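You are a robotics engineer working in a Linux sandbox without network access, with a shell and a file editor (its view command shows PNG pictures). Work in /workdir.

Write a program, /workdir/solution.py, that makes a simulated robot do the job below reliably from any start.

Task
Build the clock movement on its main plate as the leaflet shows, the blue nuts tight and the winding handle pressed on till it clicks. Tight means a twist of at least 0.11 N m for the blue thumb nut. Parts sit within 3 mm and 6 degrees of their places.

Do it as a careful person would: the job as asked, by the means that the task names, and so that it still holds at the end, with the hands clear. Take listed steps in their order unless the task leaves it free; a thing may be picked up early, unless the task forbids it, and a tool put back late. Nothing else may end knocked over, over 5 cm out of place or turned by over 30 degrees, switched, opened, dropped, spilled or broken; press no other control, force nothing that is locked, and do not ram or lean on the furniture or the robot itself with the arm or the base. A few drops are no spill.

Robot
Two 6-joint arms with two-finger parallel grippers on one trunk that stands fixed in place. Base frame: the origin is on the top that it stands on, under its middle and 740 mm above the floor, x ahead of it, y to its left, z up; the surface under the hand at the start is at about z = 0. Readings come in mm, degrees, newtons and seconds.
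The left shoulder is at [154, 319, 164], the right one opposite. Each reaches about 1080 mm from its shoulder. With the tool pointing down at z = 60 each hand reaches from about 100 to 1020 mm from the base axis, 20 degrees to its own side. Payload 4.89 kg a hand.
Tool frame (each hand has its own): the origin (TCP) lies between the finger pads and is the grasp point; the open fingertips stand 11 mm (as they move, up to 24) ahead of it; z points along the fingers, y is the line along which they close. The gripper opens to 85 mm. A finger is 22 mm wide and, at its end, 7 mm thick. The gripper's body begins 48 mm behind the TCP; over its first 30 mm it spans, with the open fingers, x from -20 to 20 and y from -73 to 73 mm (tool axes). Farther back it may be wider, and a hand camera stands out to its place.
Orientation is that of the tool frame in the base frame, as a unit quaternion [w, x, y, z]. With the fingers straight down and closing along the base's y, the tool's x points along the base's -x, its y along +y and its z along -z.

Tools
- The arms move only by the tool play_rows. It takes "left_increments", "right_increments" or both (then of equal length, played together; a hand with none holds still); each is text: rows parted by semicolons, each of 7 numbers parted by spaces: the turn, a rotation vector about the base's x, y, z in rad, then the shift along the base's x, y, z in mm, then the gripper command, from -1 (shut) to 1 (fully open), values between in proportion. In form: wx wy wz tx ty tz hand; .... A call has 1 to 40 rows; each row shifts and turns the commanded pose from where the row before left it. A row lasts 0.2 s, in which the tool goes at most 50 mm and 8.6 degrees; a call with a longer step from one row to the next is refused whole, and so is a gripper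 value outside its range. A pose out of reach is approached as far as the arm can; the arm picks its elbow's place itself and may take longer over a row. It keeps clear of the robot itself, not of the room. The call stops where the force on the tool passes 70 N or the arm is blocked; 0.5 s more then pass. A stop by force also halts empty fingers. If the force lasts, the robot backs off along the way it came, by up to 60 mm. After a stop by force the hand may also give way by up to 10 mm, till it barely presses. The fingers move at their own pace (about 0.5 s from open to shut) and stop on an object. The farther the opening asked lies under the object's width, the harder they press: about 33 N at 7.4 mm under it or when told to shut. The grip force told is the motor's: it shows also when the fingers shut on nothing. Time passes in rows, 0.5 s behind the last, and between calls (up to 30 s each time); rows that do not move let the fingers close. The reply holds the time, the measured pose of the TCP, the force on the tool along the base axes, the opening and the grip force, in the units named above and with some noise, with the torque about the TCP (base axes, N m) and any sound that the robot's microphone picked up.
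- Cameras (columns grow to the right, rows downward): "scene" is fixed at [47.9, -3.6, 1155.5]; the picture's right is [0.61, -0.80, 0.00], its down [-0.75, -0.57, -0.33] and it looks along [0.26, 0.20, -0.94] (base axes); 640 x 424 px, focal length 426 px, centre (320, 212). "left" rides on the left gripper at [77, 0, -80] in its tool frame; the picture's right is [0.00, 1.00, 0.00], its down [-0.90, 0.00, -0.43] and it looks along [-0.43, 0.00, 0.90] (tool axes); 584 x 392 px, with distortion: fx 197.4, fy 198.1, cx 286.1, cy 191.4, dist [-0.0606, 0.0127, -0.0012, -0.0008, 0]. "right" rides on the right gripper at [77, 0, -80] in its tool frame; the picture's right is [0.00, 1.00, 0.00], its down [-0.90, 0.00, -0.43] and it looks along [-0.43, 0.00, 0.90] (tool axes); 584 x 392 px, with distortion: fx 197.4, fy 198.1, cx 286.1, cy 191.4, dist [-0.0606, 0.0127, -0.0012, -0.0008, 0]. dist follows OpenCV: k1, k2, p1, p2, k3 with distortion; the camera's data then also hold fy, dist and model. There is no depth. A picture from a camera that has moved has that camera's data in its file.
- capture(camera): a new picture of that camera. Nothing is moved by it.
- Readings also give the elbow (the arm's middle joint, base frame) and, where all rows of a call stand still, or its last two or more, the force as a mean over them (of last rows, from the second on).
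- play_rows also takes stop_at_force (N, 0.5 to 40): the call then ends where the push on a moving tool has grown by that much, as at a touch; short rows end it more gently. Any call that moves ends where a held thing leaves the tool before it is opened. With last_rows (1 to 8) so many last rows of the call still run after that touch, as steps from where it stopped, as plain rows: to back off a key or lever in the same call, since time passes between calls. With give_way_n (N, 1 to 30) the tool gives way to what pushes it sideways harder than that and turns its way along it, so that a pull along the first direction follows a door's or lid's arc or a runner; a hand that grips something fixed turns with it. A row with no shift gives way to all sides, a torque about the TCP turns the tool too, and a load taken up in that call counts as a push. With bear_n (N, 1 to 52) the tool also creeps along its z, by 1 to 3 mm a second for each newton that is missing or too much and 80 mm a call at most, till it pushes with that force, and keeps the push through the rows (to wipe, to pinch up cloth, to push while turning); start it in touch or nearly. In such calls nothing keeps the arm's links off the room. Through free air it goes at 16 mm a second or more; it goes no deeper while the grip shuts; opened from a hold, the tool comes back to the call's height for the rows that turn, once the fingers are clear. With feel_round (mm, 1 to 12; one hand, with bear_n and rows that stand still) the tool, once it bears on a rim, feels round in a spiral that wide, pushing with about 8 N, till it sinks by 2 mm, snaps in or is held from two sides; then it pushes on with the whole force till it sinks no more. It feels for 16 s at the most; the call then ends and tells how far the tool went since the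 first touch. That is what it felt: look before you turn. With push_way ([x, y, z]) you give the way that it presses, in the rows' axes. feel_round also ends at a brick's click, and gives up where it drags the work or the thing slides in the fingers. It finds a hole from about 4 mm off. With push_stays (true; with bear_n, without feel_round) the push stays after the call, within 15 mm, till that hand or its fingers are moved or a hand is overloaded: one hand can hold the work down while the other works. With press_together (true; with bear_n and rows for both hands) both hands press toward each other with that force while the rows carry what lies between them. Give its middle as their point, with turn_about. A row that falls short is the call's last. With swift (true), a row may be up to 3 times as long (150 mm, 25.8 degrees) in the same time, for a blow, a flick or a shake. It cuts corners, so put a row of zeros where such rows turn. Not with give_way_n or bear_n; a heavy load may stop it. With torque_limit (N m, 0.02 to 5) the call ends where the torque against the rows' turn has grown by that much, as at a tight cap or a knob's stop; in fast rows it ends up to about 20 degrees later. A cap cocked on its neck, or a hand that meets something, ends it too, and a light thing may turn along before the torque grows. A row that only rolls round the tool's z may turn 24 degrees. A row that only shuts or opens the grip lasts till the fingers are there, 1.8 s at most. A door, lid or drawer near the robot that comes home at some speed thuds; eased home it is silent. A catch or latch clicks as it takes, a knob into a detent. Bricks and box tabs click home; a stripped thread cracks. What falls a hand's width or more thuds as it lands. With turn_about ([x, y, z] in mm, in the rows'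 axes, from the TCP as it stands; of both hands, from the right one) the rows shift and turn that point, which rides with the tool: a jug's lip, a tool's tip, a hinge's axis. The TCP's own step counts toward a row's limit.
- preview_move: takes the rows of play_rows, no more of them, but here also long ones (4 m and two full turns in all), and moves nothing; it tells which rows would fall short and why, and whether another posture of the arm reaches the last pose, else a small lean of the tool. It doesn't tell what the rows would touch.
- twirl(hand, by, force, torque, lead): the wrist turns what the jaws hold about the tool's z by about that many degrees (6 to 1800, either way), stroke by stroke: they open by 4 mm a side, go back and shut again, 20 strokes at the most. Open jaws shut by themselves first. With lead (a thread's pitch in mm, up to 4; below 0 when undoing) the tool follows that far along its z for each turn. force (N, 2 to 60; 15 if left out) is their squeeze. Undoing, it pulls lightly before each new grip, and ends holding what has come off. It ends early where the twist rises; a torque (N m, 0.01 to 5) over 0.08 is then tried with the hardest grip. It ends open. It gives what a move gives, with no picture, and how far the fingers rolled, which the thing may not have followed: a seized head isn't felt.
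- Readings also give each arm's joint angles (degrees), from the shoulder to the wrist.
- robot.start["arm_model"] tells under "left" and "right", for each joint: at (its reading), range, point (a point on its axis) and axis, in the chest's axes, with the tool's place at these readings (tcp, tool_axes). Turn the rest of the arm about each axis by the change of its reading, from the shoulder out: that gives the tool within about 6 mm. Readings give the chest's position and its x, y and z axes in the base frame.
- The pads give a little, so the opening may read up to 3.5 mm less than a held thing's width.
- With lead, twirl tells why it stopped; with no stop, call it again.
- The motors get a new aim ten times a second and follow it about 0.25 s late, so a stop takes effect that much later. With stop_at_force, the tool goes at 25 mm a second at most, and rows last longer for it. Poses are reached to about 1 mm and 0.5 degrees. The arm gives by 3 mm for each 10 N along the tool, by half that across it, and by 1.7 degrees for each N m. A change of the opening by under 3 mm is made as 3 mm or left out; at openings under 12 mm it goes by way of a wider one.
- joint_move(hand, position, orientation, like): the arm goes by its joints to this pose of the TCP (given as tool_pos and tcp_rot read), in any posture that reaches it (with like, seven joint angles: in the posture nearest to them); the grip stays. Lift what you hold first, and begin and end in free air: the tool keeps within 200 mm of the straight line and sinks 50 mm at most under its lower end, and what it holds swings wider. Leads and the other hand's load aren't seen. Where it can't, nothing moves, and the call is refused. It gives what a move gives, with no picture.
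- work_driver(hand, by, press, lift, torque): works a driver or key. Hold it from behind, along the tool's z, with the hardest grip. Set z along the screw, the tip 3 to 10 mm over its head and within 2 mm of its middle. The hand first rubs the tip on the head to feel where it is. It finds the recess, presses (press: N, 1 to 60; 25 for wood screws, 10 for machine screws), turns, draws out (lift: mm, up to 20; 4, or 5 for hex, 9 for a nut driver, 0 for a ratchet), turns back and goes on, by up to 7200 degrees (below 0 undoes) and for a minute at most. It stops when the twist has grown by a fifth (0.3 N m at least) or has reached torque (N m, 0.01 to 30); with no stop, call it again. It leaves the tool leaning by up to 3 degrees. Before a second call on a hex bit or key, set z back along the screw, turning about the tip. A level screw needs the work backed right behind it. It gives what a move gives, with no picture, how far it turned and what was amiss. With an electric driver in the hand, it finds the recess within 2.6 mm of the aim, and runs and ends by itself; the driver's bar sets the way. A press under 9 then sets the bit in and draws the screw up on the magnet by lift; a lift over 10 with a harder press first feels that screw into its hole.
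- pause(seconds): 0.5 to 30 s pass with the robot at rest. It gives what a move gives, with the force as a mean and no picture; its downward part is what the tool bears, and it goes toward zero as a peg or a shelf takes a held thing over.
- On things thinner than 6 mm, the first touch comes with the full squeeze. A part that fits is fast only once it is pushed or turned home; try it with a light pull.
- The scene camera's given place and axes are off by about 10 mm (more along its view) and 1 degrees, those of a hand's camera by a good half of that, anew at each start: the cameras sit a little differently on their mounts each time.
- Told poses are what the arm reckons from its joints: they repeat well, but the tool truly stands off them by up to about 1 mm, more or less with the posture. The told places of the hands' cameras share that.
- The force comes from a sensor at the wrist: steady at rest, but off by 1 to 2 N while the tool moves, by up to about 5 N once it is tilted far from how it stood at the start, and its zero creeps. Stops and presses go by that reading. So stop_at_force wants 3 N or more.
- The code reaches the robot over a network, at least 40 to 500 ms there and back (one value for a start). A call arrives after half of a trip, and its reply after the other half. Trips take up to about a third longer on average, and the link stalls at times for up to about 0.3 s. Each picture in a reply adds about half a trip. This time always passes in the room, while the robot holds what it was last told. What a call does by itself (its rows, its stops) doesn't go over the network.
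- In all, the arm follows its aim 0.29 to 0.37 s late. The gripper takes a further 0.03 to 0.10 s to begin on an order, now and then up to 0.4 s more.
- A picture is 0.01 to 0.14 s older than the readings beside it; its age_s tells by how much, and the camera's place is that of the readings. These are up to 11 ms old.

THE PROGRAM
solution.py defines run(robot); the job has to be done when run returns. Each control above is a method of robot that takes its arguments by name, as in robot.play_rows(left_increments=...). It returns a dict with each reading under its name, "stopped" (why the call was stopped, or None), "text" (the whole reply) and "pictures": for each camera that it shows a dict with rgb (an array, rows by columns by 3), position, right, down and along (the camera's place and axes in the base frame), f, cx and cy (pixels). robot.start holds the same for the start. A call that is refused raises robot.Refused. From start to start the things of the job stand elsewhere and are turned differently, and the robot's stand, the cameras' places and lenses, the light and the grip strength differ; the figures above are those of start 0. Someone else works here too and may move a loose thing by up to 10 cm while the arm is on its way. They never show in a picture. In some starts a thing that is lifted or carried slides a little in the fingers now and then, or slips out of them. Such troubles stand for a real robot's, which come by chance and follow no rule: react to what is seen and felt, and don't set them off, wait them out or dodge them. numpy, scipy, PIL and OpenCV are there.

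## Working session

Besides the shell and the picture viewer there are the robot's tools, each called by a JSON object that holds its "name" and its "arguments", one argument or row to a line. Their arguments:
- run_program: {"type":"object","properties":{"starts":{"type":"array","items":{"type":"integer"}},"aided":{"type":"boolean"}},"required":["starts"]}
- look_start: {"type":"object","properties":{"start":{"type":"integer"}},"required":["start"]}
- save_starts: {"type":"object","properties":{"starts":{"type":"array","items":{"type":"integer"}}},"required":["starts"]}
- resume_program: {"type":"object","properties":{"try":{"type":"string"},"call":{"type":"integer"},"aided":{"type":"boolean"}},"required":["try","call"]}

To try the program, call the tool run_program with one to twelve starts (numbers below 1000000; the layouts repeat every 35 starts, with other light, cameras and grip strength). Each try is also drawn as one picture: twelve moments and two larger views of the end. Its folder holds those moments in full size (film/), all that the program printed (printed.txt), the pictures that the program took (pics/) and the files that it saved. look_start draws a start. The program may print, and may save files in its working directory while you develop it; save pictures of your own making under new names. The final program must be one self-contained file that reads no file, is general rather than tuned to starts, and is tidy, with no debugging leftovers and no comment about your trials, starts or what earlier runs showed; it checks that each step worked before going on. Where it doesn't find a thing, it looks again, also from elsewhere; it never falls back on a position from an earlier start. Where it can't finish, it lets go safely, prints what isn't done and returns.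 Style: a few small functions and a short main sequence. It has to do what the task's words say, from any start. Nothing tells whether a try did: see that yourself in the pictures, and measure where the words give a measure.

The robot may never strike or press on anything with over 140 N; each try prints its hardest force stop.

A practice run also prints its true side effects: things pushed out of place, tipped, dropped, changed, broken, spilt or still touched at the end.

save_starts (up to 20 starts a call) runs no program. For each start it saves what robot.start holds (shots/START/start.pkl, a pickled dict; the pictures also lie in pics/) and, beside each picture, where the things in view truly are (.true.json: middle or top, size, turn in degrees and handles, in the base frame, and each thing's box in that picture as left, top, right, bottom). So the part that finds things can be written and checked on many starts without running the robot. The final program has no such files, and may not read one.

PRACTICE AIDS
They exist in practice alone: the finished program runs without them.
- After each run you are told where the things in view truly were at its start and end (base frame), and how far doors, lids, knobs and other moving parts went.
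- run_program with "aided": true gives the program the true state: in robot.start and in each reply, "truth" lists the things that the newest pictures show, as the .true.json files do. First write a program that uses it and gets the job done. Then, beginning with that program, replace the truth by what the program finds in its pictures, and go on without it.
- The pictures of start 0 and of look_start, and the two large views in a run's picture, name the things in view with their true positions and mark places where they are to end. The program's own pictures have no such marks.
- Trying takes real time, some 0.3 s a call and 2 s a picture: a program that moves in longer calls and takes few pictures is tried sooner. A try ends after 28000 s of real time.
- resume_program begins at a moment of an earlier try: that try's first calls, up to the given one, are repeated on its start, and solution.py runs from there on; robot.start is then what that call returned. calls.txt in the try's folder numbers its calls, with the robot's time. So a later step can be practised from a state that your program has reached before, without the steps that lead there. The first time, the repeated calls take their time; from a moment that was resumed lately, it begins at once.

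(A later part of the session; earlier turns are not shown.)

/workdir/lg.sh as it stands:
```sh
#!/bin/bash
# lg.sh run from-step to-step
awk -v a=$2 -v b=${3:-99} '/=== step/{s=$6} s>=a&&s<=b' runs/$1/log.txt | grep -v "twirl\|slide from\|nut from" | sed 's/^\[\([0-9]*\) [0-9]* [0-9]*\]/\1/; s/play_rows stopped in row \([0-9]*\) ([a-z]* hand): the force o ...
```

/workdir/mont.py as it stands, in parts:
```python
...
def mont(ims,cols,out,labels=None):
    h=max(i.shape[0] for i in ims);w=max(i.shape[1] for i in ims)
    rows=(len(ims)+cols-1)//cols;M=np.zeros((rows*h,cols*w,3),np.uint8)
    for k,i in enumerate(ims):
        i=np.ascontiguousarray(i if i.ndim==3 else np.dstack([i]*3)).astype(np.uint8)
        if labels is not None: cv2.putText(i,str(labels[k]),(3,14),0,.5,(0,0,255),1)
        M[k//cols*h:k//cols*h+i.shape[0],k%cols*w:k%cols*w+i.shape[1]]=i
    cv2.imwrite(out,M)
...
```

{"name": "run_program", "arguments": {
  "starts": [34,9,25,17,19,30,13],
  "aided": true
}}

```text
start 34: the program ran to its end; ended at 2231 s after 967 calls; force stops 0; side effects: none; picture: runs/028_start34/film.png
truly, at the start (base frame, mm): mainspring barrel middle [72.0, 202.0, 21.0], turned -31.0 degrees; centre wheel middle [140.0, -66.0, 21.0], turned 146.0 degrees; third wheel middle [284.0, 93.0, 21.0], turned -49.0 degrees; fourth wheel middle [403.0, 185.0, 29.0], turned 176.0 degrees; escape wheel middle [481.0, 127.0, 29.0], turned -70.0 degrees; pallet fork middle [129.0, 69.0, 21.0], turned -114.0 degrees; balance wheel middle [472.0, 238.0, 29.0], turned 171.0 degrees; ratchet wheel middle [534.0, 314.0, 6.0], turned 16.0 degrees; barrel bridge middle [382.0, -303.0, 20.0], turned -109.0 degrees; train bridge middle [218.0, -271.0,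 20.0], turned -109.0 degrees; brass pillar middle [494.0, -214.0, 22.0], turned -2.0 degrees; brass pillar middle [407.0, -62.0, 30.0], turned 109.0 degrees; brass pillar middle [507.0, 21.0, 22.0], turned -135.0 degrees; brass pillar middle [436.0, -120.0, 30.0], turned 95.0 degrees; blue thumb nut middle [150.0, 223.0, 7.0], turned -44.0 degrees; blue thumb nut middle [158.0, 123.0, 7.0], turned -175.0 degrees
truly, at the end (base frame, mm): mainspring barrel middle [284.0, 28.0, 49.0], turned -65.0 degrees; centre wheel middle [304.0, 0.0, 49.0], turned 175.0 degrees; third wheel middle [286.0, -26.0, 49.0], turned -125.0 degrees; fourth wheel middle [310.0, -40.0, 49.0], turned -109.0 degrees; escape wheel middle [314.0, -64.0, 49.0], turned -39.0 degrees; pallet fork middle [291.0, -80.0, 49.0], turned 35.0 degrees; balance wheel middle [273.0, -94.0, 49.0], turned 171.0 degrees; ratchet wheel middle [284.0, 28.0, 80.0], turned 1.0 degrees; barrel bridge middle [296.0, 29.0, 72.0], turned -90.0 degrees; train bridge middle [280.0, -69.0, 72.0], turned -90.0 degrees; brass pillar middle [251.0, 56.0, 48.0], turned 109.0 degrees; brass pillar middle [247.0, -20.0, 48.0], turned -123.0 degrees; brass pillar middle [342.0, 6.0, 48.0], turned 97.0 degrees; blue thumb nut middle [247.0, -20.0, 81.0], turned -118.0 degrees; blue thumb nut middle [342.0, 6.0, 81.0], turned -113.0 degrees; blue thumb nut middle [302.0, -117.0, 81.0], turned -52.0 degrees
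rss 472 cpu 168 built 19 calls 967 sim 2230 real 2007

start 9: the program ran to its end; ended at 2957 s after 1352 calls; force stops 0; side effects: none; picture: runs/028_start9/film.png
truly, at the start (base frame, mm): mainspring barrel middle [38.0, 110.0, 21.0], turned -32.0 degrees; centre wheel middle [215.0, -83.0, 27.0], turned 175.0 degrees; third wheel middle [339.0, 219.0, 29.0], turned -35.0 degrees; fourth wheel middle [120.0, 109.0, 21.0], turned 50.0 degrees; escape wheel middle [85.0, 261.0, 21.0], turned 20.0 degrees; pallet fork middle [320.0, 360.0, 21.0], turned 51.0 degrees; balance wheel middle [335.0, 9.0, 16.0], turned 101.0 degrees; ratchet wheel middle [474.0, 336.0, 6.0], turned 135.0 degrees; barrel bridge middle [359.0, -213.0, 20.0], turned -88.0 degrees; train bridge middle [194.0, -242.0, 20.0], turned -88.0 degrees; brass pillar middle [432.0, 26.0, 30.0], turned -149.0 degrees; brass pillar middle [321.0, 161.0, 6.0], turned 90.0 degrees; brass pillar middle [327.0, -42.0, 20.0], turned 32.0 degrees; brass pillar middle [462.0, -280.0, 22.0], turned -72.0 degrees; blue thumb nut middle [404.0, 112.0, 15.0], turned 146.0 degrees; blue thumb nut middle [326.0, 63.0, 9.0], turned -92.0 degrees
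truly, at the end (base frame, mm): mainspring barrel middle [234.0, 78.0, 49.0], turned -61.0 degrees; centre wheel middle [253.0, 50.0, 49.0], turned -144.0 degrees; third wheel middle [236.0, 24.0, 49.0], turned -27.0 degrees; fourth wheel middle [260.0, 10.0, 49.0], turned 96.0 degrees; escape wheel middle [264.0, -14.0, 49.0], turned 19.0 degrees; balance wheel middle [222.0, -44.0, 49.0], turned 125.0 degrees; ratchet wheel middle [234.0, 78.0, 80.0], turned 150.0 degrees; barrel bridge middle [247.0, 79.0, 72.0], turned -90.0 degrees; train bridge middle [230.0, -19.0, 72.0], turned -90.0 degrees; brass pillar middle [201.0, 106.0, 48.0], turned -89.0 degrees; brass pillar middle [197.0, 30.0, 48.0], turned 7.0 degrees; brass pillar middle [292.0, 56.0, 48.0], turned -26.0 degrees; blue thumb nut middle [292.0, 56.0, 81.0], turned -162.0 degrees; blue thumb nut middle [197.0, 30.0, 81.0], turned 140.0 degrees; blue thumb nut middle [201.0, 106.0, 81.0], turned -37.0 degrees; blue thumb nut middle [252.0, -67.0, 81.0], turned 6.0 degrees
Trying again: the third is not where it was thought to be.
Trying again: the handle is no longer where it was.
Trying again: the handle is no longer where it was.
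Trying again: the handle is no longer where it was.
Trying again: the handle is no longer where it was.
rss 617 cpu 225 built 19 calls 1352 sim 2956 real 2609

start 25: the program ran to its end; ended at 3096 s after 1270 calls; force stops 1, the hardest at 86 N; side effects: none; picture: runs/028_start25/film.png
truly, at the start (base frame, mm): mainspring barrel middle [101.0, -47.0, 21.0], turned 8.0 degrees; third wheel middle [164.0, -209.0, 21.0], turned 178.0 degrees; fourth wheel middle [397.0, -151.0, 29.0], turned -130.0 degrees; escape wheel middle [349.0, -48.0, 29.0], turned 111.0 degrees; pallet fork middle [398.0, 14.0, 21.0], turned 14.0 degrees; balance wheel middle [273.0, -194.0, 16.0], turned 32.0 degrees; ratchet wheel middle [449.0, 18.0, 6.0], turned 73.0 degrees; barrel bridge middle [328.0, -556.0, 20.0], turned -75.0 degrees; train bridge middle [173.0, -621.0, 20.0], turned -75.0 degrees; brass pillar middle [497.0, -440.0, 30.0], turned -174.0 degrees; brass pillar middle [491.0, -400.0, 30.0], turned 145.0 degrees; brass pillar middle [521.0, -365.0, 16.0], turned 88.0 degrees; brass pillar middle [327.0, -436.0, 28.0], turned -13.0 degrees; blue thumb nut middle [438.0, -374.0, 15.0], turned 68.0 degrees; blue thumb nut middle [363.0, -328.0, 13.0], turned 156.0 degrees; blue thumb nut middle [472.0, -488.0, 7.0], turned 91.0 degrees
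truly, at the end (base frame, mm): mainspring barrel middle [284.0, -272.0, 49.0], turned 0.0 degrees; centre wheel middle [304.0, -300.0, 49.0], turned -140.0 degrees; third wheel middle [286.0, -326.0, 49.0], turned -96.0 degrees; fourth wheel middle [310.0, -339.0, 49.0], turned -34.0 degrees; escape wheel middle [315.0, -364.0, 49.0], turned 52.0 degrees; pallet fork middle [292.0, -380.0, 49.0], turned 35.0 degrees; balance wheel middle [273.0, -393.0, 49.0], turned 151.0 degrees; ratchet wheel middle [284.0, -272.0, 80.0], turned -25.0 degrees; barrel bridge middle [297.0, -271.0, 72.0], turned -90.0 degrees; train bridge middle [280.0, -369.0, 72.0], turned -90.0 degrees; brass pillar middle [247.0, -320.0, 48.0], turned -99.0 degrees; brass pillar middle [342.0, -294.0, 48.0], turned -170.0 degrees; brass pillar middle [251.0, -244.0, 48.0], turned 33.0 degrees; blue thumb nut middle [247.0, -320.0, 81.0], turned 61.0 degrees; blue thumb nut middle [251.0, -244.0, 81.0], turned 141.0 degrees; blue thumb nut middle [302.0, -417.0, 81.0], turned 86.0 degrees
Trying again: the way was cut short: stopped in row 7 (left hand): the held thing left the tool; the commanded pose is now the measured one.
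Trying again: the way was cut short: stopped in row 3 (left hand): the force on the tool passed its limit at 86 N (the readings are from after the stop); the commanded pose is now the measured one.
Trying again: the grip on the pillar missed.
Trying again: the nut has turned in the fingers.
Trying again: the lift was cut short: stopped in row 5 (left hand): the held thing left the tool; the commanded pose is now the measured one.
rss 571 cpu 346 built 19 calls 1270 sim 3096 real 2752

start 17: the program ran to its end; ended at 2183 s after 931 calls; force stops 0; side effects: none; picture: runs/028_start17/film.png
truly, at the start (base frame, mm): mainspring barrel middle [94.0, 211.0, 21.0], turned 40.0 degrees; centre wheel middle [235.0, 139.0, 29.0], turned -123.0 degrees; third wheel middle [335.0, 209.0, 29.0], turned 151.0 degrees; fourth wheel middle [168.0, -78.0, 21.0], turned 53.0 degrees; escape wheel middle [96.0, 101.0, 21.0], turned -129.0 degrees; pallet fork middle [459.0, 191.0, 29.0], turned 162.0 degrees; balance wheel middle [521.0, 233.0, 21.0], turned -17.0 degrees; ratchet wheel middle [497.0, 319.0, 6.0], turned 108.0 degrees; barrel bridge middle [369.0, -283.0, 20.0], turned -80.0 degrees; train bridge middle [210.0, -334.0, 20.0], turned -80.0 degrees; brass pillar middle [427.0, -39.0, 30.0], turned -177.0 degrees; brass pillar middle [389.0, -28.0, 10.0], turned 65.0 degrees; brass pillar middle [389.0, -78.0, 22.0], turned -122.0 degrees; brass pillar middle [517.0, -310.0, 22.0], turned -9.0 degrees; blue thumb nut middle [471.0, -98.0, 15.0], turned 8.0 degrees; blue thumb nut middle [203.0, 80.0, 9.0], turned 87.0 degrees
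truly, at the end (base frame, mm): mainspring barrel middle [284.0, 28.0, 49.0], turned 11.0 degrees; centre wheel middle [303.0, 0.0, 49.0], turned -94.0 degrees; third wheel middle [286.0, -26.0, 49.0], turned 106.0 degrees; fourth wheel middle [310.0, -40.0, 49.0], turned 130.0 degrees; escape wheel middle [314.0, -64.0, 49.0], turned -129.0 degrees; pallet fork middle [291.0, -80.0, 49.0], turned 35.0 degrees; balance wheel middle [273.0, -94.0, 49.0], turned -12.0 degrees; ratchet wheel middle [284.0, 28.0, 80.0], turned 2.0 degrees; barrel bridge middle [296.0, 28.0, 72.0], turned -90.0 degrees; train bridge middle [280.0, -69.0, 72.0], turned -90.0 degrees; brass pillar middle [342.0, 6.0, 48.0], turned -159.0 degrees; brass pillar middle [251.0, 56.0, 48.0], turned -64.0 degrees; brass pillar middle [247.0, -20.0, 48.0], turned -10.0 degrees; blue thumb nut middle [247.0, -20.0, 81.0], turned 23.0 degrees; blue thumb nut middle [302.0, -117.0, 81.0], turned 60.0 degrees; blue thumb nut middle [251.0, 56.0, 81.0], turned 167.0 degrees
rss 528 cpu 130 built 19 calls 931 sim 2183 real 1907

start 19: the program ran to its end; ended at 2138 s after 992 calls; force stops 0; side effects: none; picture: runs/028_start19/film.png
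truly, at the start (base frame, mm): mainspring barrel middle [346.0, 241.0, 29.0], turned 26.0 degrees; centre wheel middle [28.0, 241.0, 21.0], turned 138.0 degrees; third wheel middle [299.0, 47.0, 21.0], turned 19.0 degrees; fourth wheel middle [14.0, 103.0, 21.0], turned 123.0 degrees; escape wheel middle [481.0, 308.0, 21.0], turned -161.0 degrees; pallet fork middle [444.0, 147.0, 29.0], turned -88.0 degrees; balance wheel middle [82.0, -47.0, 21.0], turned -168.0 degrees; ratchet wheel middle [185.0, 192.0, 14.0], turned -79.0 degrees; barrel bridge middle [385.0, -298.0, 20.0], turned -79.0 degrees; train bridge middle [226.0, -350.0, 20.0], turned -79.0 degrees; brass pillar middle [461.0, 26.0, 22.0], turned 1.0 degrees; brass pillar middle [309.0, -68.0, 28.0], turned -22.0 degrees; brass pillar middle [324.0, -34.0, 22.0], turned 42.0 degrees; brass pillar middle [411.0, 9.0, 30.0], turned -175.0 degrees; blue thumb nut middle [116.0, -120.0, 7.0], turned -152.0 degrees; blue thumb nut middle [334.0, -191.0, 9.0], turned -93.0 degrees
truly, at the end (base frame, mm): mainspring barrel middle [234.0, -22.0, 49.0], turned 19.0 degrees; centre wheel middle [254.0, -50.0, 49.0], turned 155.0 degrees; third wheel middle [236.0, -75.0, 49.0], turned -26.0 degrees; fourth wheel middle [260.0, -90.0, 49.0], turned -164.0 degrees; escape wheel middle [264.0, -114.0, 49.0], turned -175.0 degrees; pallet fork middle [241.0, -130.0, 49.0], turned 34.0 degrees; balance wheel middle [222.0, -143.0, 49.0], turned 58.0 degrees; ratchet wheel middle [234.0, -22.0, 80.0], turned -95.0 degrees; barrel bridge middle [247.0, -21.0, 72.0], turned -90.0 degrees; train bridge middle [230.0, -119.0, 72.0], turned -90.0 degrees; brass pillar middle [201.0, 6.0, 48.0], turned -52.0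 degrees; brass pillar middle [292.0, -44.0, 48.0], turned 87.0 degrees; brass pillar middle [197.0, -70.0, 48.0], turned 156.0 degrees; blue thumb nut middle [201.0, 6.0, 81.0], turned -101.0 degrees; blue thumb nut middle [252.0, -167.0, 81.0], turned 124.0 degrees; blue thumb nut middle [197.0, -70.0, 81.0], turned -50.0 degrees
rss 653 cpu 147 built 19 calls 992 sim 2138 real 1975

start 30: the program ran to its end; ended at 427 s after 274 calls; force stops 0; side effects: none; picture: runs/028_start30/film.png
truly, at the start (base frame, mm): mainspring barrel middle [219.0, 315.0, 29.0], turned -176.0 degrees; centre wheel middle [107.0, 102.0, 21.0], turned 78.0 degrees; third wheel middle [27.0, 207.0, 21.0], turned 56.0 degrees; fourth wheel middle [356.0, 394.0, 29.0], turned -95.0 degrees; escape wheel middle [311.0, 247.0, 29.0], turned 127.0 degrees; pallet fork middle [465.0, 410.0, 21.0], turned 133.0 degrees; balance wheel middle [120.0, 188.0, 21.0], turned -114.0 degrees; ratchet wheel middle [441.0, 324.0, 14.0], turned -74.0 degrees; barrel bridge middle [358.0, -182.0, 20.0], turned -95.0 degrees; train bridge middle [191.0, -188.0, 20.0], turned -95.0 degrees; brass pillar middle [379.0, -34.0, 30.0], turned 51.0 degrees; brass pillar middle [419.0, 127.0, 30.0], turned 159.0 degrees; brass pillar middle [434.0, 16.0, 30.0], turned -21.0 degrees; brass pillar middle [339.0, 143.0, 10.0], turned -95.0 degrees; blue thumb nut middle [434.0, 187.0, 15.0], turned -161.0 degrees; blue thumb nut middle [226.0, -53.0, 9.0], turned -179.0 degrees
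truly, at the end (base frame, mm): mainspring barrel middle [234.0, 128.0, 49.0], turned 171.0 degrees; centre wheel middle [39.0, -147.0, 18.0], turned -160.0 degrees; third wheel middle [27.0, 207.0, 21.0], turned 56.0 degrees; fourth wheel middle [356.0, 394.0, 29.0], turned -95.0 degrees; escape wheel middle [311.0, 247.0, 29.0], turned 127.0 degrees; pallet fork middle [465.0, 410.0, 21.0], turned 133.0 degrees; balance wheel middle [120.0, 188.0, 21.0], turned -114.0 degrees; ratchet wheel middle [441.0, 324.0, 14.0], turned -74.0 degrees; barrel bridge middle [358.0, -182.0, 20.0], turned -95.0 degrees; train bridge middle [191.0, -188.0, 20.0], turned -95.0 degrees; brass pillar middle [379.0, -34.0, 30.0], turned 51.0 degrees; brass pillar middle [419.0, 127.0, 30.0], turned 159.0 degrees; brass pillar middle [434.0, 16.0, 30.0], turned -21.0 degrees; brass pillar middle [339.0, 143.0, 10.0], turned -95.0 degrees; blue thumb nut middle [434.0, 187.0, 15.0], turned -161.0 degrees; blue thumb nut middle [226.0, -53.0, 9.0], turned -179.0 degrees
Trying again: the centre is not where it was thought to be.
Trying again: no way was found.
Trying again: the right arm could not be parked.
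Trying again: the right arm could not be parked.
Trying again: the right arm could not be parked.
Trying again: the right arm could not be parked.
Trying again: the right arm could not be parked.
Trying again: the right arm could not be parked.
Trying again: the right arm could not be parked.
Trying again: the right arm could not be parked.
Trying again: the right arm could not be parked.
Trying again: the right arm could not be parked.
Trying again: the right arm could not be parked.
Trying again: the right arm could not be parked.
Trying again: the right arm could not be parked.
Trying again: the right arm could not be parked.
Trying again: the right arm could not be parked.
Stopped: the centre could not be fitted. Not fitted: centre, third, fourth, escape, fork, balance, pillar, pillar, pillar, pillar, barrel bridge, train bridge, nut, nut, nut, nut, ratchet, handle.
rss 397 cpu 102 built 1 calls 274 sim 427 real 525

start 13: the program ran to its end; ended at 2183 s after 965 calls; force stops 0; side effects: none; picture: runs/028_start13/film.png
truly, at the start (base frame, mm): mainspring barrel middle [259.0, 254.0, 29.0], turned -90.0 degrees; fourth wheel middle [326.0, 295.0, 29.0], turned -55.0 degrees; escape wheel middle [461.0, 167.0, 29.0], turned -150.0 degrees; pallet fork middle [398.0, 14.0, 19.0], turned 5.0 degrees; ratchet wheel middle [345.0, 189.0, 14.0], turned 111.0 degrees; barrel bridge middle [446.0, -261.0, 20.0], turned -85.0 degrees; train bridge middle [283.0, -298.0, 20.0], turned -85.0 degrees; brass pillar middle [465.0, -141.0, 30.0], turned -153.0 degrees; brass pillar middle [348.0, -170.0, 6.0], turned -5.0 degrees; brass pillar middle [373.0, -55.0, 22.0], turned 29.0 degrees; blue thumb nut middle [514.0, 71.0, 7.0],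 turned 59.0 degrees; blue thumb nut middle [409.0, -164.0, 7.0], turned 179.0 degrees; blue thumb nut middle [382.0, -101.0, 9.0], turned -77.0 degrees; pump plunger middle [455.0, 400.0, 53.0], turned -90.0 degrees; clock movement leaflet middle [639.0, -14.0, 133.0], turned -90.0 degrees; bridge board middle [366.0, -290.0, 9.0], turned -85.0 degrees
truly, at the end (base frame, mm): mainspring barrel middle [284.0, 28.0, 49.0], turned -111.0 degrees; centre wheel middle [304.0, 0.0, 49.0], turned -64.0 degrees; third wheel middle [286.0, -26.0, 49.0], turned 79.0 degrees; fourth wheel middle [310.0, -40.0, 49.0], turned 6.0 degrees; pallet fork middle [292.0, -80.0, 49.0], turned 35.0 degrees; balance wheel middle [273.0, -94.0, 49.0], turned 40.0 degrees; ratchet wheel middle [284.0, 28.0, 80.0], turned 22.0 degrees; barrel bridge middle [297.0, 29.0, 72.0], turned -90.0 degrees; train bridge middle [280.0, -68.0, 72.0], turned -90.0 degrees; brass pillar middle [342.0, 6.0, 48.0], turned -117.0 degrees; brass pillar middle [247.0, -20.0, 48.0], turned 146.0 degrees; brass pillar middle [251.0, 56.0, 48.0], turned 116.0 degrees; brass pillar middle [302.0, -117.0, 48.0], turned 110.0 degrees; blue thumb nut middle [251.0, 56.0, 81.0], turned -57.0 degrees; blue thumb nut middle [342.0, 6.0, 81.0], turned 33.0 degrees; blue thumb nut middle [247.0, -20.0, 81.0], turned -123.0 degrees
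rss 576 cpu 141 built 19 calls 965 sim 2183 real 1896
```

```bash
cd /workdir && python3 an.py 028 | cut -c1-220
```

```text
## 028_start13
286 5 fork | hold [-1.1 0.5 -0. ] [-0. 0. 0.1] w 12.5 su 0.52 true[-1.4 -2.1 1. ] t3 <right relay t0 [446.3 216.9 8. ] c5.3 w11.7/21.7 s16/50
809 16 nut | hold [-0.8 0.3 -0.6] [-0. -8. -0.] w 17.9 su 0.69 <left relay t0 [95.2 -122.8 0. ] c5.7 w17.5/27.5 s19/40
## 028_start17
395 8 pillar | hold [-1.2 -0.7 1.5] [0. -0. -0.] w 11.7 su 0.62 true[-0.8 -1.6 2.5] t0 <right seat c0.9 w11.7/21.7 s0/0
402 8 pillar | slid to -2.7 over seat [342.2 6.5 83.4]
736 16 nut | hold [-0.3 -0. -0. ] [0. -0. -0.] w 18.0 su 0.66 true[-0.1 0.2 -0.4] t4 <left relay t0 [103.7 -170.7 0. ] c6.8 w17.5/27.5 s37/50
## 028_start19
265 3 fourth | hold [-1.2 -0.8 3. ] [0. -0. 0.] w 12.4 su 0.44 true[-0.3 -0.9 2.5] t1 <right relay t0 [89.9 172.3 0. ] c2.6 w11.7/21.7 s10/10
## 028_start25
275 3 fourth | * row 7 (left hand): the held thing left the tool; the comman [353.8 -264.6 152.1] F [0.2 0.4 0.1] w 0.0
275 3 fourth | PRINT Trying again: the way was cut short: stopped in row 7 (left hand): the held thing left the tool; the commanded pose is now the measured one.
496 7 pillar | no plan
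496 7 pillar | PRINT shove pillar [326.5 -435.5 28.2] t0 su0.69
499 7 pillar | * row 3 (left hand): the force on the tool passed its limit a [309.3 -426. 93. ] F [0.3 -1.5 0.8] w 4.4
499 7 pillar | PRINT Trying again: the way was cut short: stopped in row 3 (left hand): the force on the tool passed its limit at 86 N (the readings are from after the stop); the comman
658 10 pillar | * row 2 (left hand): the held thing left the tool; the comman [509.6 -364.8 39.4] F [-1.3 1. 2.4] w 0.0
659 10 pillar | PRINT Trying again: the grip on the pillar missed.
686 10 pillar | took pillar [521.9 -361.3 5.8] t90 su0.72 true[2.1 -0.7 0.2] t90 w 11.6
996 16 nut | hold [-0.3 0.2 4.5] [0. -0. -0.] w 16.8 su 0.25 <right seat c2.1 w17.5/27.5 s0/0
1008 16 nut | PRINT Trying again: the nut has turned in the fingers.
1105 18 handle | hold [1. 0.4 3. ] [0. -0. 0.] w 36.0 su 0.27 <left relay t92 [99.6 -120.2 5.8] c17.7 w38.3/45.3 s0/0
1199 18 handle | * row 5 (left hand): the held thing left the tool; the comman [428.9 -80.6 74.1] F [0.2 -0.3 0.7] w 0.0
1199 18 handle | PRINT Trying again: the lift was cut short: stopped in row 5 (left hand): the held thing left the tool; the commanded pose is now the measured one.
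1246 18 handle | slid to 1.8 over seat [283.6 -271.2 129.5]
## 028_start30
147 1 centre | PRINT Trying again: the centre is not where it was thought to be.
173 1 centre | hold [-0.4 -0.3 -0. ] [0. 0. 0.] w 10.1 su 0.45 true[0.5 1.2 -0.1] t71 <right relay t72 [14.3 279.2 17.5] c17.6 w11.6/21.6 s35/28
232 1 centre | hold [-1.1 -0.2 -0. ] [0. 0. -0.] w 10.5 su 0.64 true[-0.9 1.1 1.8] t71 <right relay t72 [206.3 280.8 25.5] c19.3 w11.6/21.6 s18/48
242 1 centre | PRINT Trying again: no way was found.
244 1 centre | PRINT Trying again: the right arm could not be parked.
246 1 centre | PRINT Trying again: the right arm could not be parked.
248 1 centre | PRINT Trying again: the right arm could not be parked.
250 1 centre | PRINT Trying again: the right arm could not be parked.
252 1 centre | PRINT Trying again: the right arm could not be parked.
254 1 centre | PRINT Trying again: the right arm could not be parked.
256 1 centre | PRINT Trying again: the right arm could not be parked.
258 1 centre | PRINT Trying again: the right arm could not be parked.
260 1 centre | PRINT Trying again: the right arm could not be parked.
262 1 centre | PRINT Trying again: the right arm could not be parked.
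264 1 centre | PRINT Trying again: the right arm could not be parked.
266 1 centre | PRINT Trying again: the right arm could not be parked.
268 1 centre | PRINT Trying again: the right arm could not be parked.
270 1 centre | PRINT Trying again: the right arm could not be parked.
272 1 centre | PRINT Trying again: the right arm could not be parked.
272 1 centre | PRINT Stopped: the centre could not be fitted. Not fitted: centre, third, fourth, escape, fork, balance, pillar, pillar, pillar, pillar, barrel bridge, train bridge, nut,
## 028_start34
729 16 nut | hold [-1.9 -0.2 3. ] [0. 0. -0.] w 18.1 su 0.55 <right relay t90 [400.9 -275. 16.7] c12.5 w17.5/27.5 s9/10
763 16 nut | hold [-1.3 -0.3 3. ] [-0. 0. 0.] w 18.1 su 0.61 <right relay t0 [463.5 -422.3 0. ] c6.6 w17.5/27.5 s56/30
## 028_start9
175 2 third | PRINT Trying again: the third is not where it was thought to be.
500 9 pillar | hold [-2.6 -0. -0.4] [0. -8. 0.] w 11.5 su 0.78 true[-2.3 -2.7 0.6] t1 <right relay t0 [65.9 191.1 0. ] c4.9 w11.7/21.7 s16/30
846 15 nut | hold [-1.9 -0.1 3. ] [0. -0. -0.] w 17.7 su 0.64 true[-1.2 -0.7 2. ] t86 <right relay t90 [60.2 187.8 8.7] c12.9 w17.5/27.5 s4/0
1073 18 handle | PRINT Trying again: the handle is no longer where it was.
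1089 18 handle | PRINT Trying again: the handle is no longer where it was.
1105 18 handle | PRINT Trying again: the handle is no longer where it was.
1121 18 handle | PRINT Trying again: the handle is no longer where it was.
1134 18 handle | PRINT shove handle [84.6 7.9 5.6] t101 su0.53
```

```bash
cd /workdir && ./lg.sh 028_start30 0 3 | head -40; tail -25 runs/028_start30/calls.txt | cut -c1-220
```

```text
103 stock 29 ['barrel [218.9 314.8 29.3] t0 su0.61 true[0.1 0.2 -0.3] t0', 'train bridge [190.9 -188. 20.4] t0 su0.56 true[0.1 -0. -0.4] t0', 'centre [106.5 101.9 20.9] t0 su0.69 true[0.5 0.
103 survey [241.6 69.7 -0. ] off [-1.3 -0.8 0. ] missing [] ['handle [152.5 -5.1 4.8] t103 su0.57', 'pillar [338.8 143.1 11. ] t77 su0.69', 'nut [225.6 -53. 8.7] t91 su0.60']
103 === step 0 barrel
112 stock 3 ['barrel [218.7 314.6 29.8] t0 su0.63 true[0.3 0.4 -0.8] t0']
114 plan right seat c1.0 w11.7/21.7 s0/0 tip [0. 0. 30.7]
124 took barrel [218.7 314.6 29.8] t0 su0.63 true[0.3 0.4 -0.8] t0 w 11.5
128 hold [0.2 -0.5 -0. ] [0. 0. 0.] w 11.5 su 0.57 true[0.2 0.6 -1.3] t0
134 * touch r25 [233.2 128. 83.2] F [-0.2 0.4 0.8] w 11.5
134 slid to 0.6 over seat [233.2 128. 83.2]
138 sits True 0.57 true[0.3 0.3 -0.5] t0
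138 === step 1 centre
147 stock 3 ['centre [55.4 139.9 21.6] t47 su0.37 true[9.6 -11.9 -2.6] t134']
147 PRINT Trying again: the centre is not where it was thought to be.
158 stock 3 ['centre [65. 127.1 19.3] t135 su0.53 true[-0. 0.9 -0.3] t134']
162 plan right relay t72 [14.3 279.2 17.5] c17.6 w11.6/21.6 s35/28 tip [-2.6 1.5 9. ]
169 took centre [65. 127.2 19.4] t135 su0.53 true[-0. 0.8 -0.4] t134 w 10.1
173 hold [-0.4 -0.3 -0. ] [0. 0. 0.] w 10.1 su 0.45 true[0.5 1.2 -0.1] t71
178 * touch r14 [16.5 277.6 39. ] F [-1.5 1.1 1.4] w 10.1
182 put down centre [-3. 288.9 24.7] t72 su0.00
194 stock 3 ['centre [-16.5 295.9 19.7] t134 su0.59 true[0.5 0.1 -0.7] t133']
218 plan right relay t72 [206.3 280.8 25.5] c19.3 w11.6/21.6 s18/48 tip [-2.9 0.8 7.5]
227 took centre [-16.5 296. 19.5] t134 su0.59 true[0.5 0. -0.5] t133 w 10.5
232 hold [-1.1 -0.2 -0. ] [0. 0. -0.] w 10.5 su 0.64 true[-0.9 1.1 1.8] t71
238 * touch r14 [59.8 -142.7 33.5] F [-2. 0.9 1.4] w 10.5
242 put down centre [29.8 -142.7 23.6] t72 su0.00
242 PRINT Trying again: no way was found.
244 PRINT Trying again: the right arm could not be parked.
246 PRINT Trying again: the right arm could not be parked.
248 PRINT Trying again: the right arm could not be parked.
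250 PRINT Trying again: the right arm could not be parked.
252 PRINT Trying again: the right arm could not be parked.
254 PRINT Trying again: the right arm could not be parked.
256 PRINT Trying again: the right arm could not be parked.
258 PRINT Trying again: the right arm could not be parked.
260 PRINT Trying again: the right arm could not be parked.
262 PRINT Trying again: the right arm could not be parked.
264 PRINT Trying again: the right arm could not be parked.
266 PRINT Trying again: the right arm could not be parked.
268 PRINT Trying again: the right arm could not be parked.
270 PRINT Trying again: the right arm could not be parked.
250 393.0 s play_rows
251 394.9 s play_rows
252 396.0 s play_rows
253 397.8 s play_rows
254 398.9 s play_rows
255 400.8 s play_rows
256 401.9 s play_rows
257 403.7 s play_rows
258 404.8 s play_rows
259 406.5 s play_rows
260 407.6 s play_rows
261 409.2 s play_rows
262 410.4 s play_rows
263 412.0 s play_rows
264 413.1 s play_rows
265 414.7 s play_rows
266 415.8 s play_rows
267 417.5 s play_rows
268 418.6 s play_rows
269 420.3 s play_rows
270 421.4 s play_rows
271 423.0 s play_rows
272 424.2 s play_rows
273 425.8 s play_rows
274 426.9 s play_rows
```

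```bash
cd /workdir && ./lg.sh 028_start25 7 7; ./lg.sh 028_start25 10 10; ./lg.sh 028_start25 16 18
```

```text
487 === step 7 pillar
496 stock 3 ['pillar [326.5 -435.5 28.2] t0 su0.69 true[0.5 -0.5 -0.2] t0']
496 no plan
496 PRINT shove pillar [326.5 -435.5 28.2] t0 su0.69
497 shoved pillar [326.5 -435.5 28.2] t0 su0.69
499 * play_rows stopped in row 3 (left hand): the force on the tool passed its limit a [309.3 -426. 93. ] F [0.3 -1.5 0.8] w 4.4
499 PRINT Trying again: the way was cut short: stopped in row 3 (left hand): the force on the tool passed its limit at 86 N (the readings are from after the stop); the commanded pose is now 
500 * touch r5h [309.3 -426. 93. ] F [0.6 -0.7 1.6] w 4.4
515 stock 3 ['pillar [326.9 -435.3 27.8] t0 su0.70 true[0.1 -0.7 0.2] t0']
517 plan right seat c2.1 w11.7/21.7 s0/0 tip [0. 0. 33.]
523 took pillar [326.9 -435.3 27.8] t0 su0.70 true[0.1 -0.7 0.2] t0 w 12.0
527 hold [0.3 -0.6 -0. ] [0. 0. -0.] w 12.0 su 0.61 true[-0.3 -0.7 0. ] t1
534 * touch r24 [251.7 -242.3 83.8] F [-0.2 -0.4 0.8] w 12.0
534 slid to 0.2 over seat [251.7 -242.3 83.8]
538 sits True 0.56 true[0.2 -0.7 0.1] t0
641 === step 10 pillar
650 stock 3 ['pillar [519.9 -364.5 16.5] t64 su0.73 true[1.1 -0.5 -0.5] t63']
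652 plan left relay t90 [268. -84.3 13.8] c12.9 w11.7/21.7 s26/0 tip [1.5 -0.1 22. ]
658 * play_rows stopped in row 2 (left hand): the held thing left the tool; the comman [509.6 -364.8 39.4] F [-1.3 1. 2.4] w 0.0
659 PRINT Trying again: the grip on the pillar missed.
674 stock 3 ['pillar [521.8 -361.4 5.8] t90 su0.72 true[2.2 -0.6 0.2] t90']
676 plan right relay t0 [445.4 -713.5 0. ] c7.5 w11.7/21.7 s40/50 tip [2.9 -0.6 23. ]
686 took pillar [521.9 -361.3 5.8] t90 su0.72 true[2.1 -0.7 0.2] t90 w 11.6
690 hold [-1.7 -0.6 -0. ] [-0. 0. -0.] w 11.6 su 0.61 true[0.1 -0.2 -0.2] t179
696 * touch r12 [463.4 -722.6 41.1] F [1.7 0.7 -1.1] w 11.6
700 put down pillar [445.2 -713. 22.7] t0 su0.00
709 stock 3 ['pillar [444.8 -712.7 22.1] t0 su0.65 ']
711 plan right seat c1.6 w11.7/21.7 s0/0 tip [0. 0. 33.]
717 took pillar [444.8 -712.8 21.9] t0 su0.65 w 12.4
721 hold [-1.2 -0.6 1.5] [0. -0. -0.] w 12.4 su 0.66 true[-0.5 -0.3 1.4] t180
724 slid to -1.1 over seat [302.1 -415.6 83.5]
728 sits True 0.38 
967 === step 16 nut
980 stock 3 ['nut [471.8 -487.6 7. ] t0 su0.80 ']
982 plan right seat c2.1 w17.5/27.5 s0/0 tip [0. 0. 1.8]
992 took nut [471.8 -487.5 6.9] t0 su0.80 w 18.0
996 hold [-0.3 0.2 4.5] [0. -0. -0.] w 16.8 su 0.25 
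999 hold [0.3 -0. 0. ] [-0. -0. -0.] w 16.8 su 0.12 
1008 put down nut [445.7 -713.4 4.1] t0 su0.00
1008 PRINT Trying again: the nut has turned in the fingers.
1019 stock 3 ['nut [445.4 -713. 6.8] t0 su0.73 ']
1021 plan right seat c2.1 w17.5/27.5 s0/0 tip [0. 0. 1.8]
1027 took nut [445.3 -713. 6.7] t0 su0.73 w 17.2
1031 hold [0. -0.5 -0. ] [-0. -0. -0.] w 17.2 su 0.66 
1037 * touch r8 [302.3 -416.2 109.9] F [1.2 -0.9 0.3] w 17.2
1038 * touch r7 [302.8 -416. 105.5] F [0.5 -1. 0.3] w 17.2
1039 * touch r3 [302.8 -416. 105.5] F [0.5 -0.6 0.4] w 17.2
1042 nut to [301.7 -415.4 98.3]
1046 sits True 0.72 
1046 === step 17 ratchet
1055 stock 3 ['ratchet [448.6 18.7 6.3] t0 su0.64 true[0.4 -0.7 -0.3] t0']
1057 plan right seat c2.3 w12.7/22.7 s0/0 tip [0. 0. 4.]
1067 took ratchet [448.7 18.7 6.2] t0 su0.64 true[0.3 -0.7 -0.2] t0 w 13.2
1071 hold [-0.7 -0.5 -0. ] [0. 0. 0.] w 13.2 su 0.54 true[0.5 -1. -0.7] t0
1074 * touch r12 [283.5 -269.9 104.1] F [0.4 -1.1 0.4] w 13.2
1074 slid to 0.8 over seat [283.5 -269.9 104.1]
1078 sits True 0.54 true[0.3 -0.7 0.5] t0
1078 === step 18 handle
1092 stock 3 ['handle [209.3 -406.8 6.3] t92 su0.57 ']
1094 plan left relay t92 [99.6 -120.2 5.8] c17.7 w38.3/45.3 s0/0 tip [-3.9 -4.6 19.5]
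1101 took handle [209.4 -406.7 6.3] t92 su0.57 w 36.0
1104 high carry 170
1105 hold [1. 0.4 3. ] [0. -0. 0.] w 36.0 su 0.27 
1114 put down handle [103.6 -137. 3.3] t92 su0.00
1123 stock 3 ['handle [106.9 -137.4 5.1] t102 su0.56 ']
1125 plan left relay t98 [269.1 -83.6 15.2] c12.6 w10.3/20.3 s12/8 tip [0. -3. 4.]
1135 took handle [106.9 -137.4 5.2] t102 su0.56 w 10.8
1139 hold [-0.8 -0.1 -0. ] [0. -0. 0.] w 10.8 su 0.45 
1143 * touch r13 [274.9 -86.7 37.3] F [0.7 -0.3 1.4] w 10.8
1146 put down handle [284.5 -92.3 13.1] t98 su0.00
1155 stock 3 ['handle [285.5 -92.9 13.7] t101 su0.52 ']
1157 plan left relay t0 [428.1 -83.5 8. ] c8.7 w39.0/49.0 s51/50 tip [-0. 4.5 18.4]
1167 took handle [285.5 -92.9 13.8] t101 su0.52 w 38.0
1171 hold [1. 0.4 0. ] [-0. 0. -0.] w 38.0 su 0.56 
1177 * touch r12 [428.7 -105.1 42.3] F [2.2 1.1 0.7] w 38.0
1180 put down handle [428.4 -82.8 25.8] t0 su0.00
1189 stock 3 ['handle [428.4 -80.5 25.8] t0 su0.71 ']
1191 plan left seat c1.6 w3.0/13.0 s0/0 tip [0. 0. 16.7]
1198 took handle [428.4 -80.5 25.8] t0 su0.71 w 2.8
1199 * play_rows stopped in row 5 (left hand): the held thing left the tool; the comman [428.9 -80.6 74.1] F [0.2 -0.3 0.7] w 0.0
1199 PRINT Trying again: the lift was cut short: stopped in row 5 (left hand): the held thing left the tool; the commanded pose is now the measured one.
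1213 stock 4 ['handle [428.4 -79.7 25. ] t0 su0.67 ']
1222 stock 3 ['handle [428.3 -79.7 25.6] t0 su0.67 ']
1224 plan left seat c1.6 w3.0/13.0 s0/0 tip [0. 0. 16.7]
1234 took handle [428.2 -79.7 25.6] t0 su0.67 w 2.8
1238 hold [-0.1 -0.1 -0. ] [0. -0. -0.] w 2.8 su 0.64 
1245 * touch r5h [283.7 -271.3 128.8] F [0.2 -0.1 3.1] w 2.8
1246 slid to 1.8 over seat [283.6 -271.2 129.5]
1256 * play_rows None snap [283.8 -271.3 127.5] F [-3.7 6.9 29.8] w 2.8
1264 sits True 0.59 
```

```bash
cd /workdir && ./lg.sh 028_start9 18 18; ls runs/028_start9/pics | tail -60 | tr '\n' ' '; cat fake.py; cat mont.py
```

```text
1055 === step 18 handle
1068 stock 3 ['handle [84.6 8.1 5.9] t102 su0.57 ']
1070 plan left relay t102 [60.9 -148.8 8.9] c17.8 w36.3/43.3 s20/20 tip [-2.8 -1.3 17.9]
1073 PRINT Trying again: the handle is no longer where it was.
1084 stock 3 ['handle [84.4 8. 5.8] t102 su0.53 ']
1086 plan left relay t102 [60.9 -148.8 8.9] c17.7 w36.3/43.3 s20/20 tip [-2.8 -1.3 17.9]
1089 PRINT Trying again: the handle is no longer where it was.
1100 stock 3 ['handle [84.6 8.1 5.8] t101 su0.54 ']
1102 plan left relay t101 [60.9 -148.8 8.7] c17.5 w36.3/43.3 s20/20 tip [-2.8 -1.4 18. ]
1105 PRINT Trying again: the handle is no longer where it was.
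1116 stock 3 ['handle [84.4 7.9 5.8] t102 su0.53 ']
1118 plan left relay t102 [60.9 -148.8 8.8] c17.6 w36.3/43.3 s20/20 tip [-2.8 -1.3 17.9]
1121 PRINT Trying again: the handle is no longer where it was.
1132 stock 3 ['handle [84.6 7.9 5.6] t101 su0.53 ']
1134 plan left relay t101 [60.9 -148.8 8.8] c17.6 w36.3/43.3 s20/20 tip [-2.7 -1.5 18. ]
1134 PRINT shove handle [84.6 7.9 5.6] t101 su0.53
1146 shoved handle [84.5 63.1 5.1] t101 su0.53
1155 stock 3 ['handle [84.3 50.8 4.9] t102 su0.53 ']
1165 plan left relay t98 [59.9 -147.9 7.2] c13.3 w10.3/20.3 s8/12 tip [0. -3. 5.]
1175 took handle [84.2 50.7 5.2] t102 su0.53 w 11.5
1178 high carry 170
1179 hold [-0.2 -0.6 -0. ] [0. -0. 0.2] w 11.5 su 0.46 
1181 * touch r12 [60.3 -147.7 28.6] F [-0.3 -0.1 0.8] w 11.5
1184 put down handle [51. -162.7 5.1] t98 su0.00
1193 stock 3 ['handle [50.7 -163.3 5.9] t103 su0.55 ']
1198 plan left relay t98 [99.1 -70.6 7.2] c12.6 w10.3/20.3 s3/2 tip [0. -3. 4.]
1204 took handle [50.8 -163.3 5.8] t103 su0.55 w 11.2
1208 hold [0.1 0. -0. ] [0. -0. 0.] w 11.2 su 0.61 
1214 * touch r12 [99.2 -73.2 29.9] F [0.2 -0.6 -0.3] w 11.2
1217 put down handle [99.1 -87.7 6. ] t98 su0.00
1226 stock 3 ['handle [99.2 -88.8 5.6] t102 su0.54 ']
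1240 plan left relay t98 [27.2 -199.3 7.2] c12.5 w10.3/20.3 s2/2 tip [0. -3. 4.]
1250 took handle [99.2 -88.8 5.6] t102 su0.54 w 11.5
1254 hold [-1.1 0.2 -0. ] [-0. 0. -0.] w 11.5 su 0.58 
1260 * touch r13 [29.1 -200.5 29. ] F [0. 0.3 -0.1] w 11.5
1263 put down handle [42. -207.8 5.8] t98 su0.00
1272 stock 3 ['handle [42.7 -208.2 5.4] t102 su0.54 ']
1282 plan left relay t0 [279.3 -225.7 8. ] c9.0 w39.0/49.0 s52/50 tip [-0. 4.5 18.4]
1288 took handle [42.7 -208.2 5.4] t102 su0.54 w 38.1
1292 hold [1.1 0.4 0. ] [-0. 0. -0.] w 38.1 su 0.50 
1298 * touch r13 [258.2 -225.4 41.4] F [1.1 1. -0.1] w 38.1
1301 put down handle [279.5 -225. 25.2] t0 su0.00
1310 stock 3 ['handle [280.9 -225. 25.7] t0 su0.51 ']
1312 plan left seat c1.7 w3.0/13.0 s0/0 tip [0. 0. 16.7]
1322 took handle [280.8 -225. 25.8] t0 su0.51 w 2.8
1326 hold [-0.3 0.1 -0. ] [0. -0. 0.1] w 2.8 su 0.55 
1333 * touch r3h [233.9 77.9 128.6] F [-0.1 0.5 0.2] w 2.8
1333 slid to 0.9 over seat [233.9 77.9 128.6]
1339 * play_rows None snap [234.2 77.8 127.1] F [-4.9 4.4 21.7] w 2.8
1346 sits True 0.52 
814_right.json 814_right.png 819_right.json 819_right.png 831_right.json 831_right.png 847_right.json 847_right.png 850_right.json 850_right.png 853_right.json 853_right.png 856_right.json 856_right.png 861_right.json 861_right.png 869_right.json 869_right.png 885_right.json 885_right.png 888_right.json 888_right.png 891_right.json 891_right.png 894_right.json 894_right.png 899_right.json 899_right.png 906_right.json 906_right.png 918_right.json 918_right.png 921_right.json 921_right.png 924_right.json 924_right.png 929_right.json 929_right.png 939_right.json 939_right.png 951_right.json 951_right.png 954_right.json 954_right.png 957_right.json 957_right.png 962_right.json 962_right.png 969_right.json 969_right.png 984_right.json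 984_right.png 988_right.json 988_right.png 991_right.json 991_right.png 994_right.json 994_right.png 999_right.json 999_right.png """kinematic stand-in for the robot (offline planning tests)"""
import pickle,numpy as np
from core import *
class Fake:
    class Refused(Exception): pass
    def __init__(s,start):
        s.start=start; s.state={k:v for k,v in start.items() if k.startswith(('left_','right_'))}; s.lk={h:Linkage(start,h) for h in('left','right')}
        s.rows=0; s.previews=0; s.trace=[]
    def pose(s,h):
        w,x,y,z=s.state[h+'_tcp_rot']; return Pose(s.state[h+'_tool_pos'],Rotation.from_quat([x,y,z,w]).as_matrix())
    def steps(s,k):
        h='left' if 'left_increments' in k else 'right'
        r=np.array([[float(v) for v in t.split()] for t in k[h+'_increments'].split(';')]); p=s.pose(h); out=[]
        for v in r: p=p.nudged(np.r_[v[3:6],v[:3]]); out.append(p)
        return h,out,r[-1,6]
    def play_rows(s,**k):
        h,ps,g=s.steps(k); p=ps[-1]; s.rows+=len(ps); s.trace+=[(h,q) for q in ps]
        s.state[h+'_tool_pos']=list(p.p); s.state[h+'_tcp_rot']=list(np.roll(Rotation.from_matrix(p.R).as_quat(),1)); s.state[h+'_grip_width']=(g+1)*42.5
        return dict(s.state,stopped=None)
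    def preview_move(s,**k):
        h,ps,g=s.steps(k); s.previews+=1; o='left' if h=='right' else 'right'
        for p in ps:
            w=p.p-242*p.axis
            if s.lk[h].links(s.lk[h].posture(p)) is None: return dict(text='reach')
            if p.p[2]<300 and (np.linalg.norm((p.p-s.lk[h].foot)[:2])<224 and p.axis[2]<-.95 or np.linalg.norm((p.p-s.lk[o].foot)[:2])<140 or np.linalg.norm(p.p[:2])<100): return dict(text='guard')
        return dict(text='every row is in reach')
    def capture(s,camera):
        return dict(pictures={camera:s.start['pictures'][camera]})
def start(n): return pickle.load(open(f'shots/{n}/start.pkl','rb'))
import sys,cv2,glob,numpy as np,os
def mont(ims,cols,out,labels=None):
    h=max(i.shape[0] for i in ims);w=max(i.shape[1] for i in ims)
    rows=(len(ims)+cols-1)//cols;M=np.zeros((rows*h,cols*w,3),np.uint8)
    for k,i in enumerate(ims):
        i=np.ascontiguousarray(i if i.ndim==3 else np.dstack([i]*3)).astype(np.uint8)
        if labels is not None: cv2.putText(i,str(labels[k]),(3,14),0,.5,(0,0,255),1)
        M[k//cols*h:k//cols*h+i.shape[0],k%cols*w:k%cols*w+i.shape[1]]=i
    cv2.imwrite(out,M)
if __name__=='__main__':
    fs=sys.argv[3:]; s=float(sys.argv[2])
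    mont([cv2.resize(cv2.imread(f),None,fx=s,fy=s,interpolation=cv2.INTER_CUBIC if s>1 else cv2.INTER_AREA) for f in fs],int(sys.argv[1]),'v/m.png',[os.path.basename(f)[:-4] for f in fs])
```

```bash
cd /workdir
ls runs/028_start9/pics | grep png | grep -E '^10[67]' | tr '\n' ' '; ls runs/028_start25/pics | grep png | grep -E '^(99|110)' | tr '\n' ' '; python3 mont.py 2 1 runs/028_start9/pics/1073_left.png runs/028_start9/pics/1068_left.png runs/028_start25/pics/996_right.png runs/028_start25/pics/1105_left.png
```

```text
1063_right.png 1074_right.png 107_right.png 110_right.png [ WARN:0@0.008] global loadsave.cpp:275 findDecoder imread_('runs/028_start9/pics/1073_left.png'): can't open/read file: check file path/integrity
Traceback (most recent call last):
  File "/workdir/mont.py", line 12, in <module>
    mont([cv2.resize(cv2.imread(f),None,fx=s,fy=s,interpolation=cv2.INTER_CUBIC if s>1 else cv2.INTER_AREA) for f in fs],int(sys.argv[1]),'v/m.png',[os.path.basename(f)[:-4] for f in fs])
          ~~~~~~~~~~^^^^^^^^^^^^^^^^^^^^^^^^^^^^^^^^^^^^^^^^^^^^^^^^^^^^^^^^^^^^^^^^^^^^^^^^^^^^^^^^^^^^^^^
cv2.error: OpenCV(4.12.0) /io/opencv/modules/imgproc/src/resize.cpp:4208: error: (-215:Assertion failed) !ssize.empty() in function 'resize'
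```

View /workdir/v/m.png

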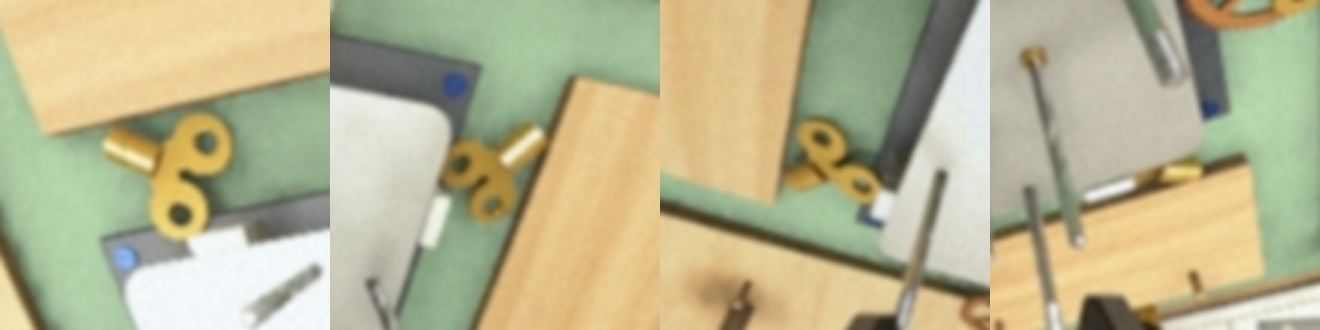

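```bash
cd /workdir && grep -n "no longer" runs/028_start9/log.txt | head -2 | cut -c1-60; grep "su 0.25\|su 0.27" runs/028_start25/log.txt | cut -c1-60; sed -n '1066,1078p' runs/028_start9/calls.txt; ls runs/028_start9/pics/*.png | wc -l;  ls runs/028_start9/pics | grep png | sort -n | tail -8 | tr '\n' ' '; sed -n '994,1001p' runs/028_start25/calls.txt;  ls runs/028_start25/pics | grep png | sort -n | tail -8 | tr '\n' ' '
```

```text
250:[1073 2472 2195] PRINT Trying again: the handle is no lo
253:[1089 2503 2221] PRINT Trying again: the handle is no lo
[996 2436 2207]  hold [-0.3  0.2  4.5] [ 0. -0. -0.] w 16.8 
[1105 2796 2536]  hold [1.  0.4 3. ] [ 0. -0.  0.] w 36.0 su
1066 2453.3 s preview_move
1067 2460.1 s play_rows
1068 2460.3 s capture
1069 2464.4 s preview_move
1070 2464.6 s preview_move
1071 2464.8 s preview_move
1072 2472.0 s play_rows
1073 2472.2 s capture
1074 2473.8 s play_rows
1075 2476.2 s play_rows
1076 2479.9 s preview_move
1077 2484.5 s play_rows
1078 2484.6 s capture
239
1353_left.png 1360_left.png 1373_left.png 1376_left.png 1379_left.png 1384_left.png 1395_left.png 1415_left.png 994 2433.0 s preview_move
995 2436.3 s play_rows
996 2436.6 s capture
997 2437.3 s preview_move
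998 2442.1 s play_rows
999 2442.4 s capture
1000 2444.4 s play_rows
1001 2446.0 s play_rows
1280_left.png 1283_left.png 1286_left.png 1289_left.png 1292_left.png 1297_left.png 1308_left.png 1334_left.png 
```

```bash
cd /workdir && cat > pic.py <<'E'
"""pic.py cols scale RUN:call ... -> v/m.png (capture at or before that call)"""
import sys,glob,os,cv2
from mont import mont
def path(run,call):
    caps=[int(l.split()[0]) for l in open(f'runs/{run}/calls.txt') if l.split()[-1]=='capture']
    fs=sorted([f for f in glob.glob(f'runs/{run}/pics/*.png') if int(os.path.basename(f).split('_')[0])>0],key=lambda f:int(os.path.basename(f).split('_')[0]))
    fs=fs[-len(caps):]; k=max(i for i,c in enumerate(caps) if c<=call); return fs[k]
if __name__=='__main__':
    s=float(sys.argv[2]); A=[a.split(':') for a in sys.argv[3:]]; fs=[path(r,int(c)) for r,c in A]; print(fs)
    mont([cv2.resize(cv2.imread(f),None,fx=s,fy=s,interpolation=cv2.INTER_CUBIC if s>1 else cv2.INTER_AREA) for f in fs],int(sys.argv[1]),'v/m.png',[c for r,c in A])
E
grep -c capture runs/028_start9/calls.txt; python3 pic.py 2 1 028_start9:1073 028_start9:1068 028_start25:996 028_start25:1105
```

```text
236
['runs/028_start9/pics/1139_left.png', 'runs/028_start9/pics/1134_left.png', 'runs/028_start25/pics/1062_right.png', 'runs/028_start25/pics/1174_left.png']
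```

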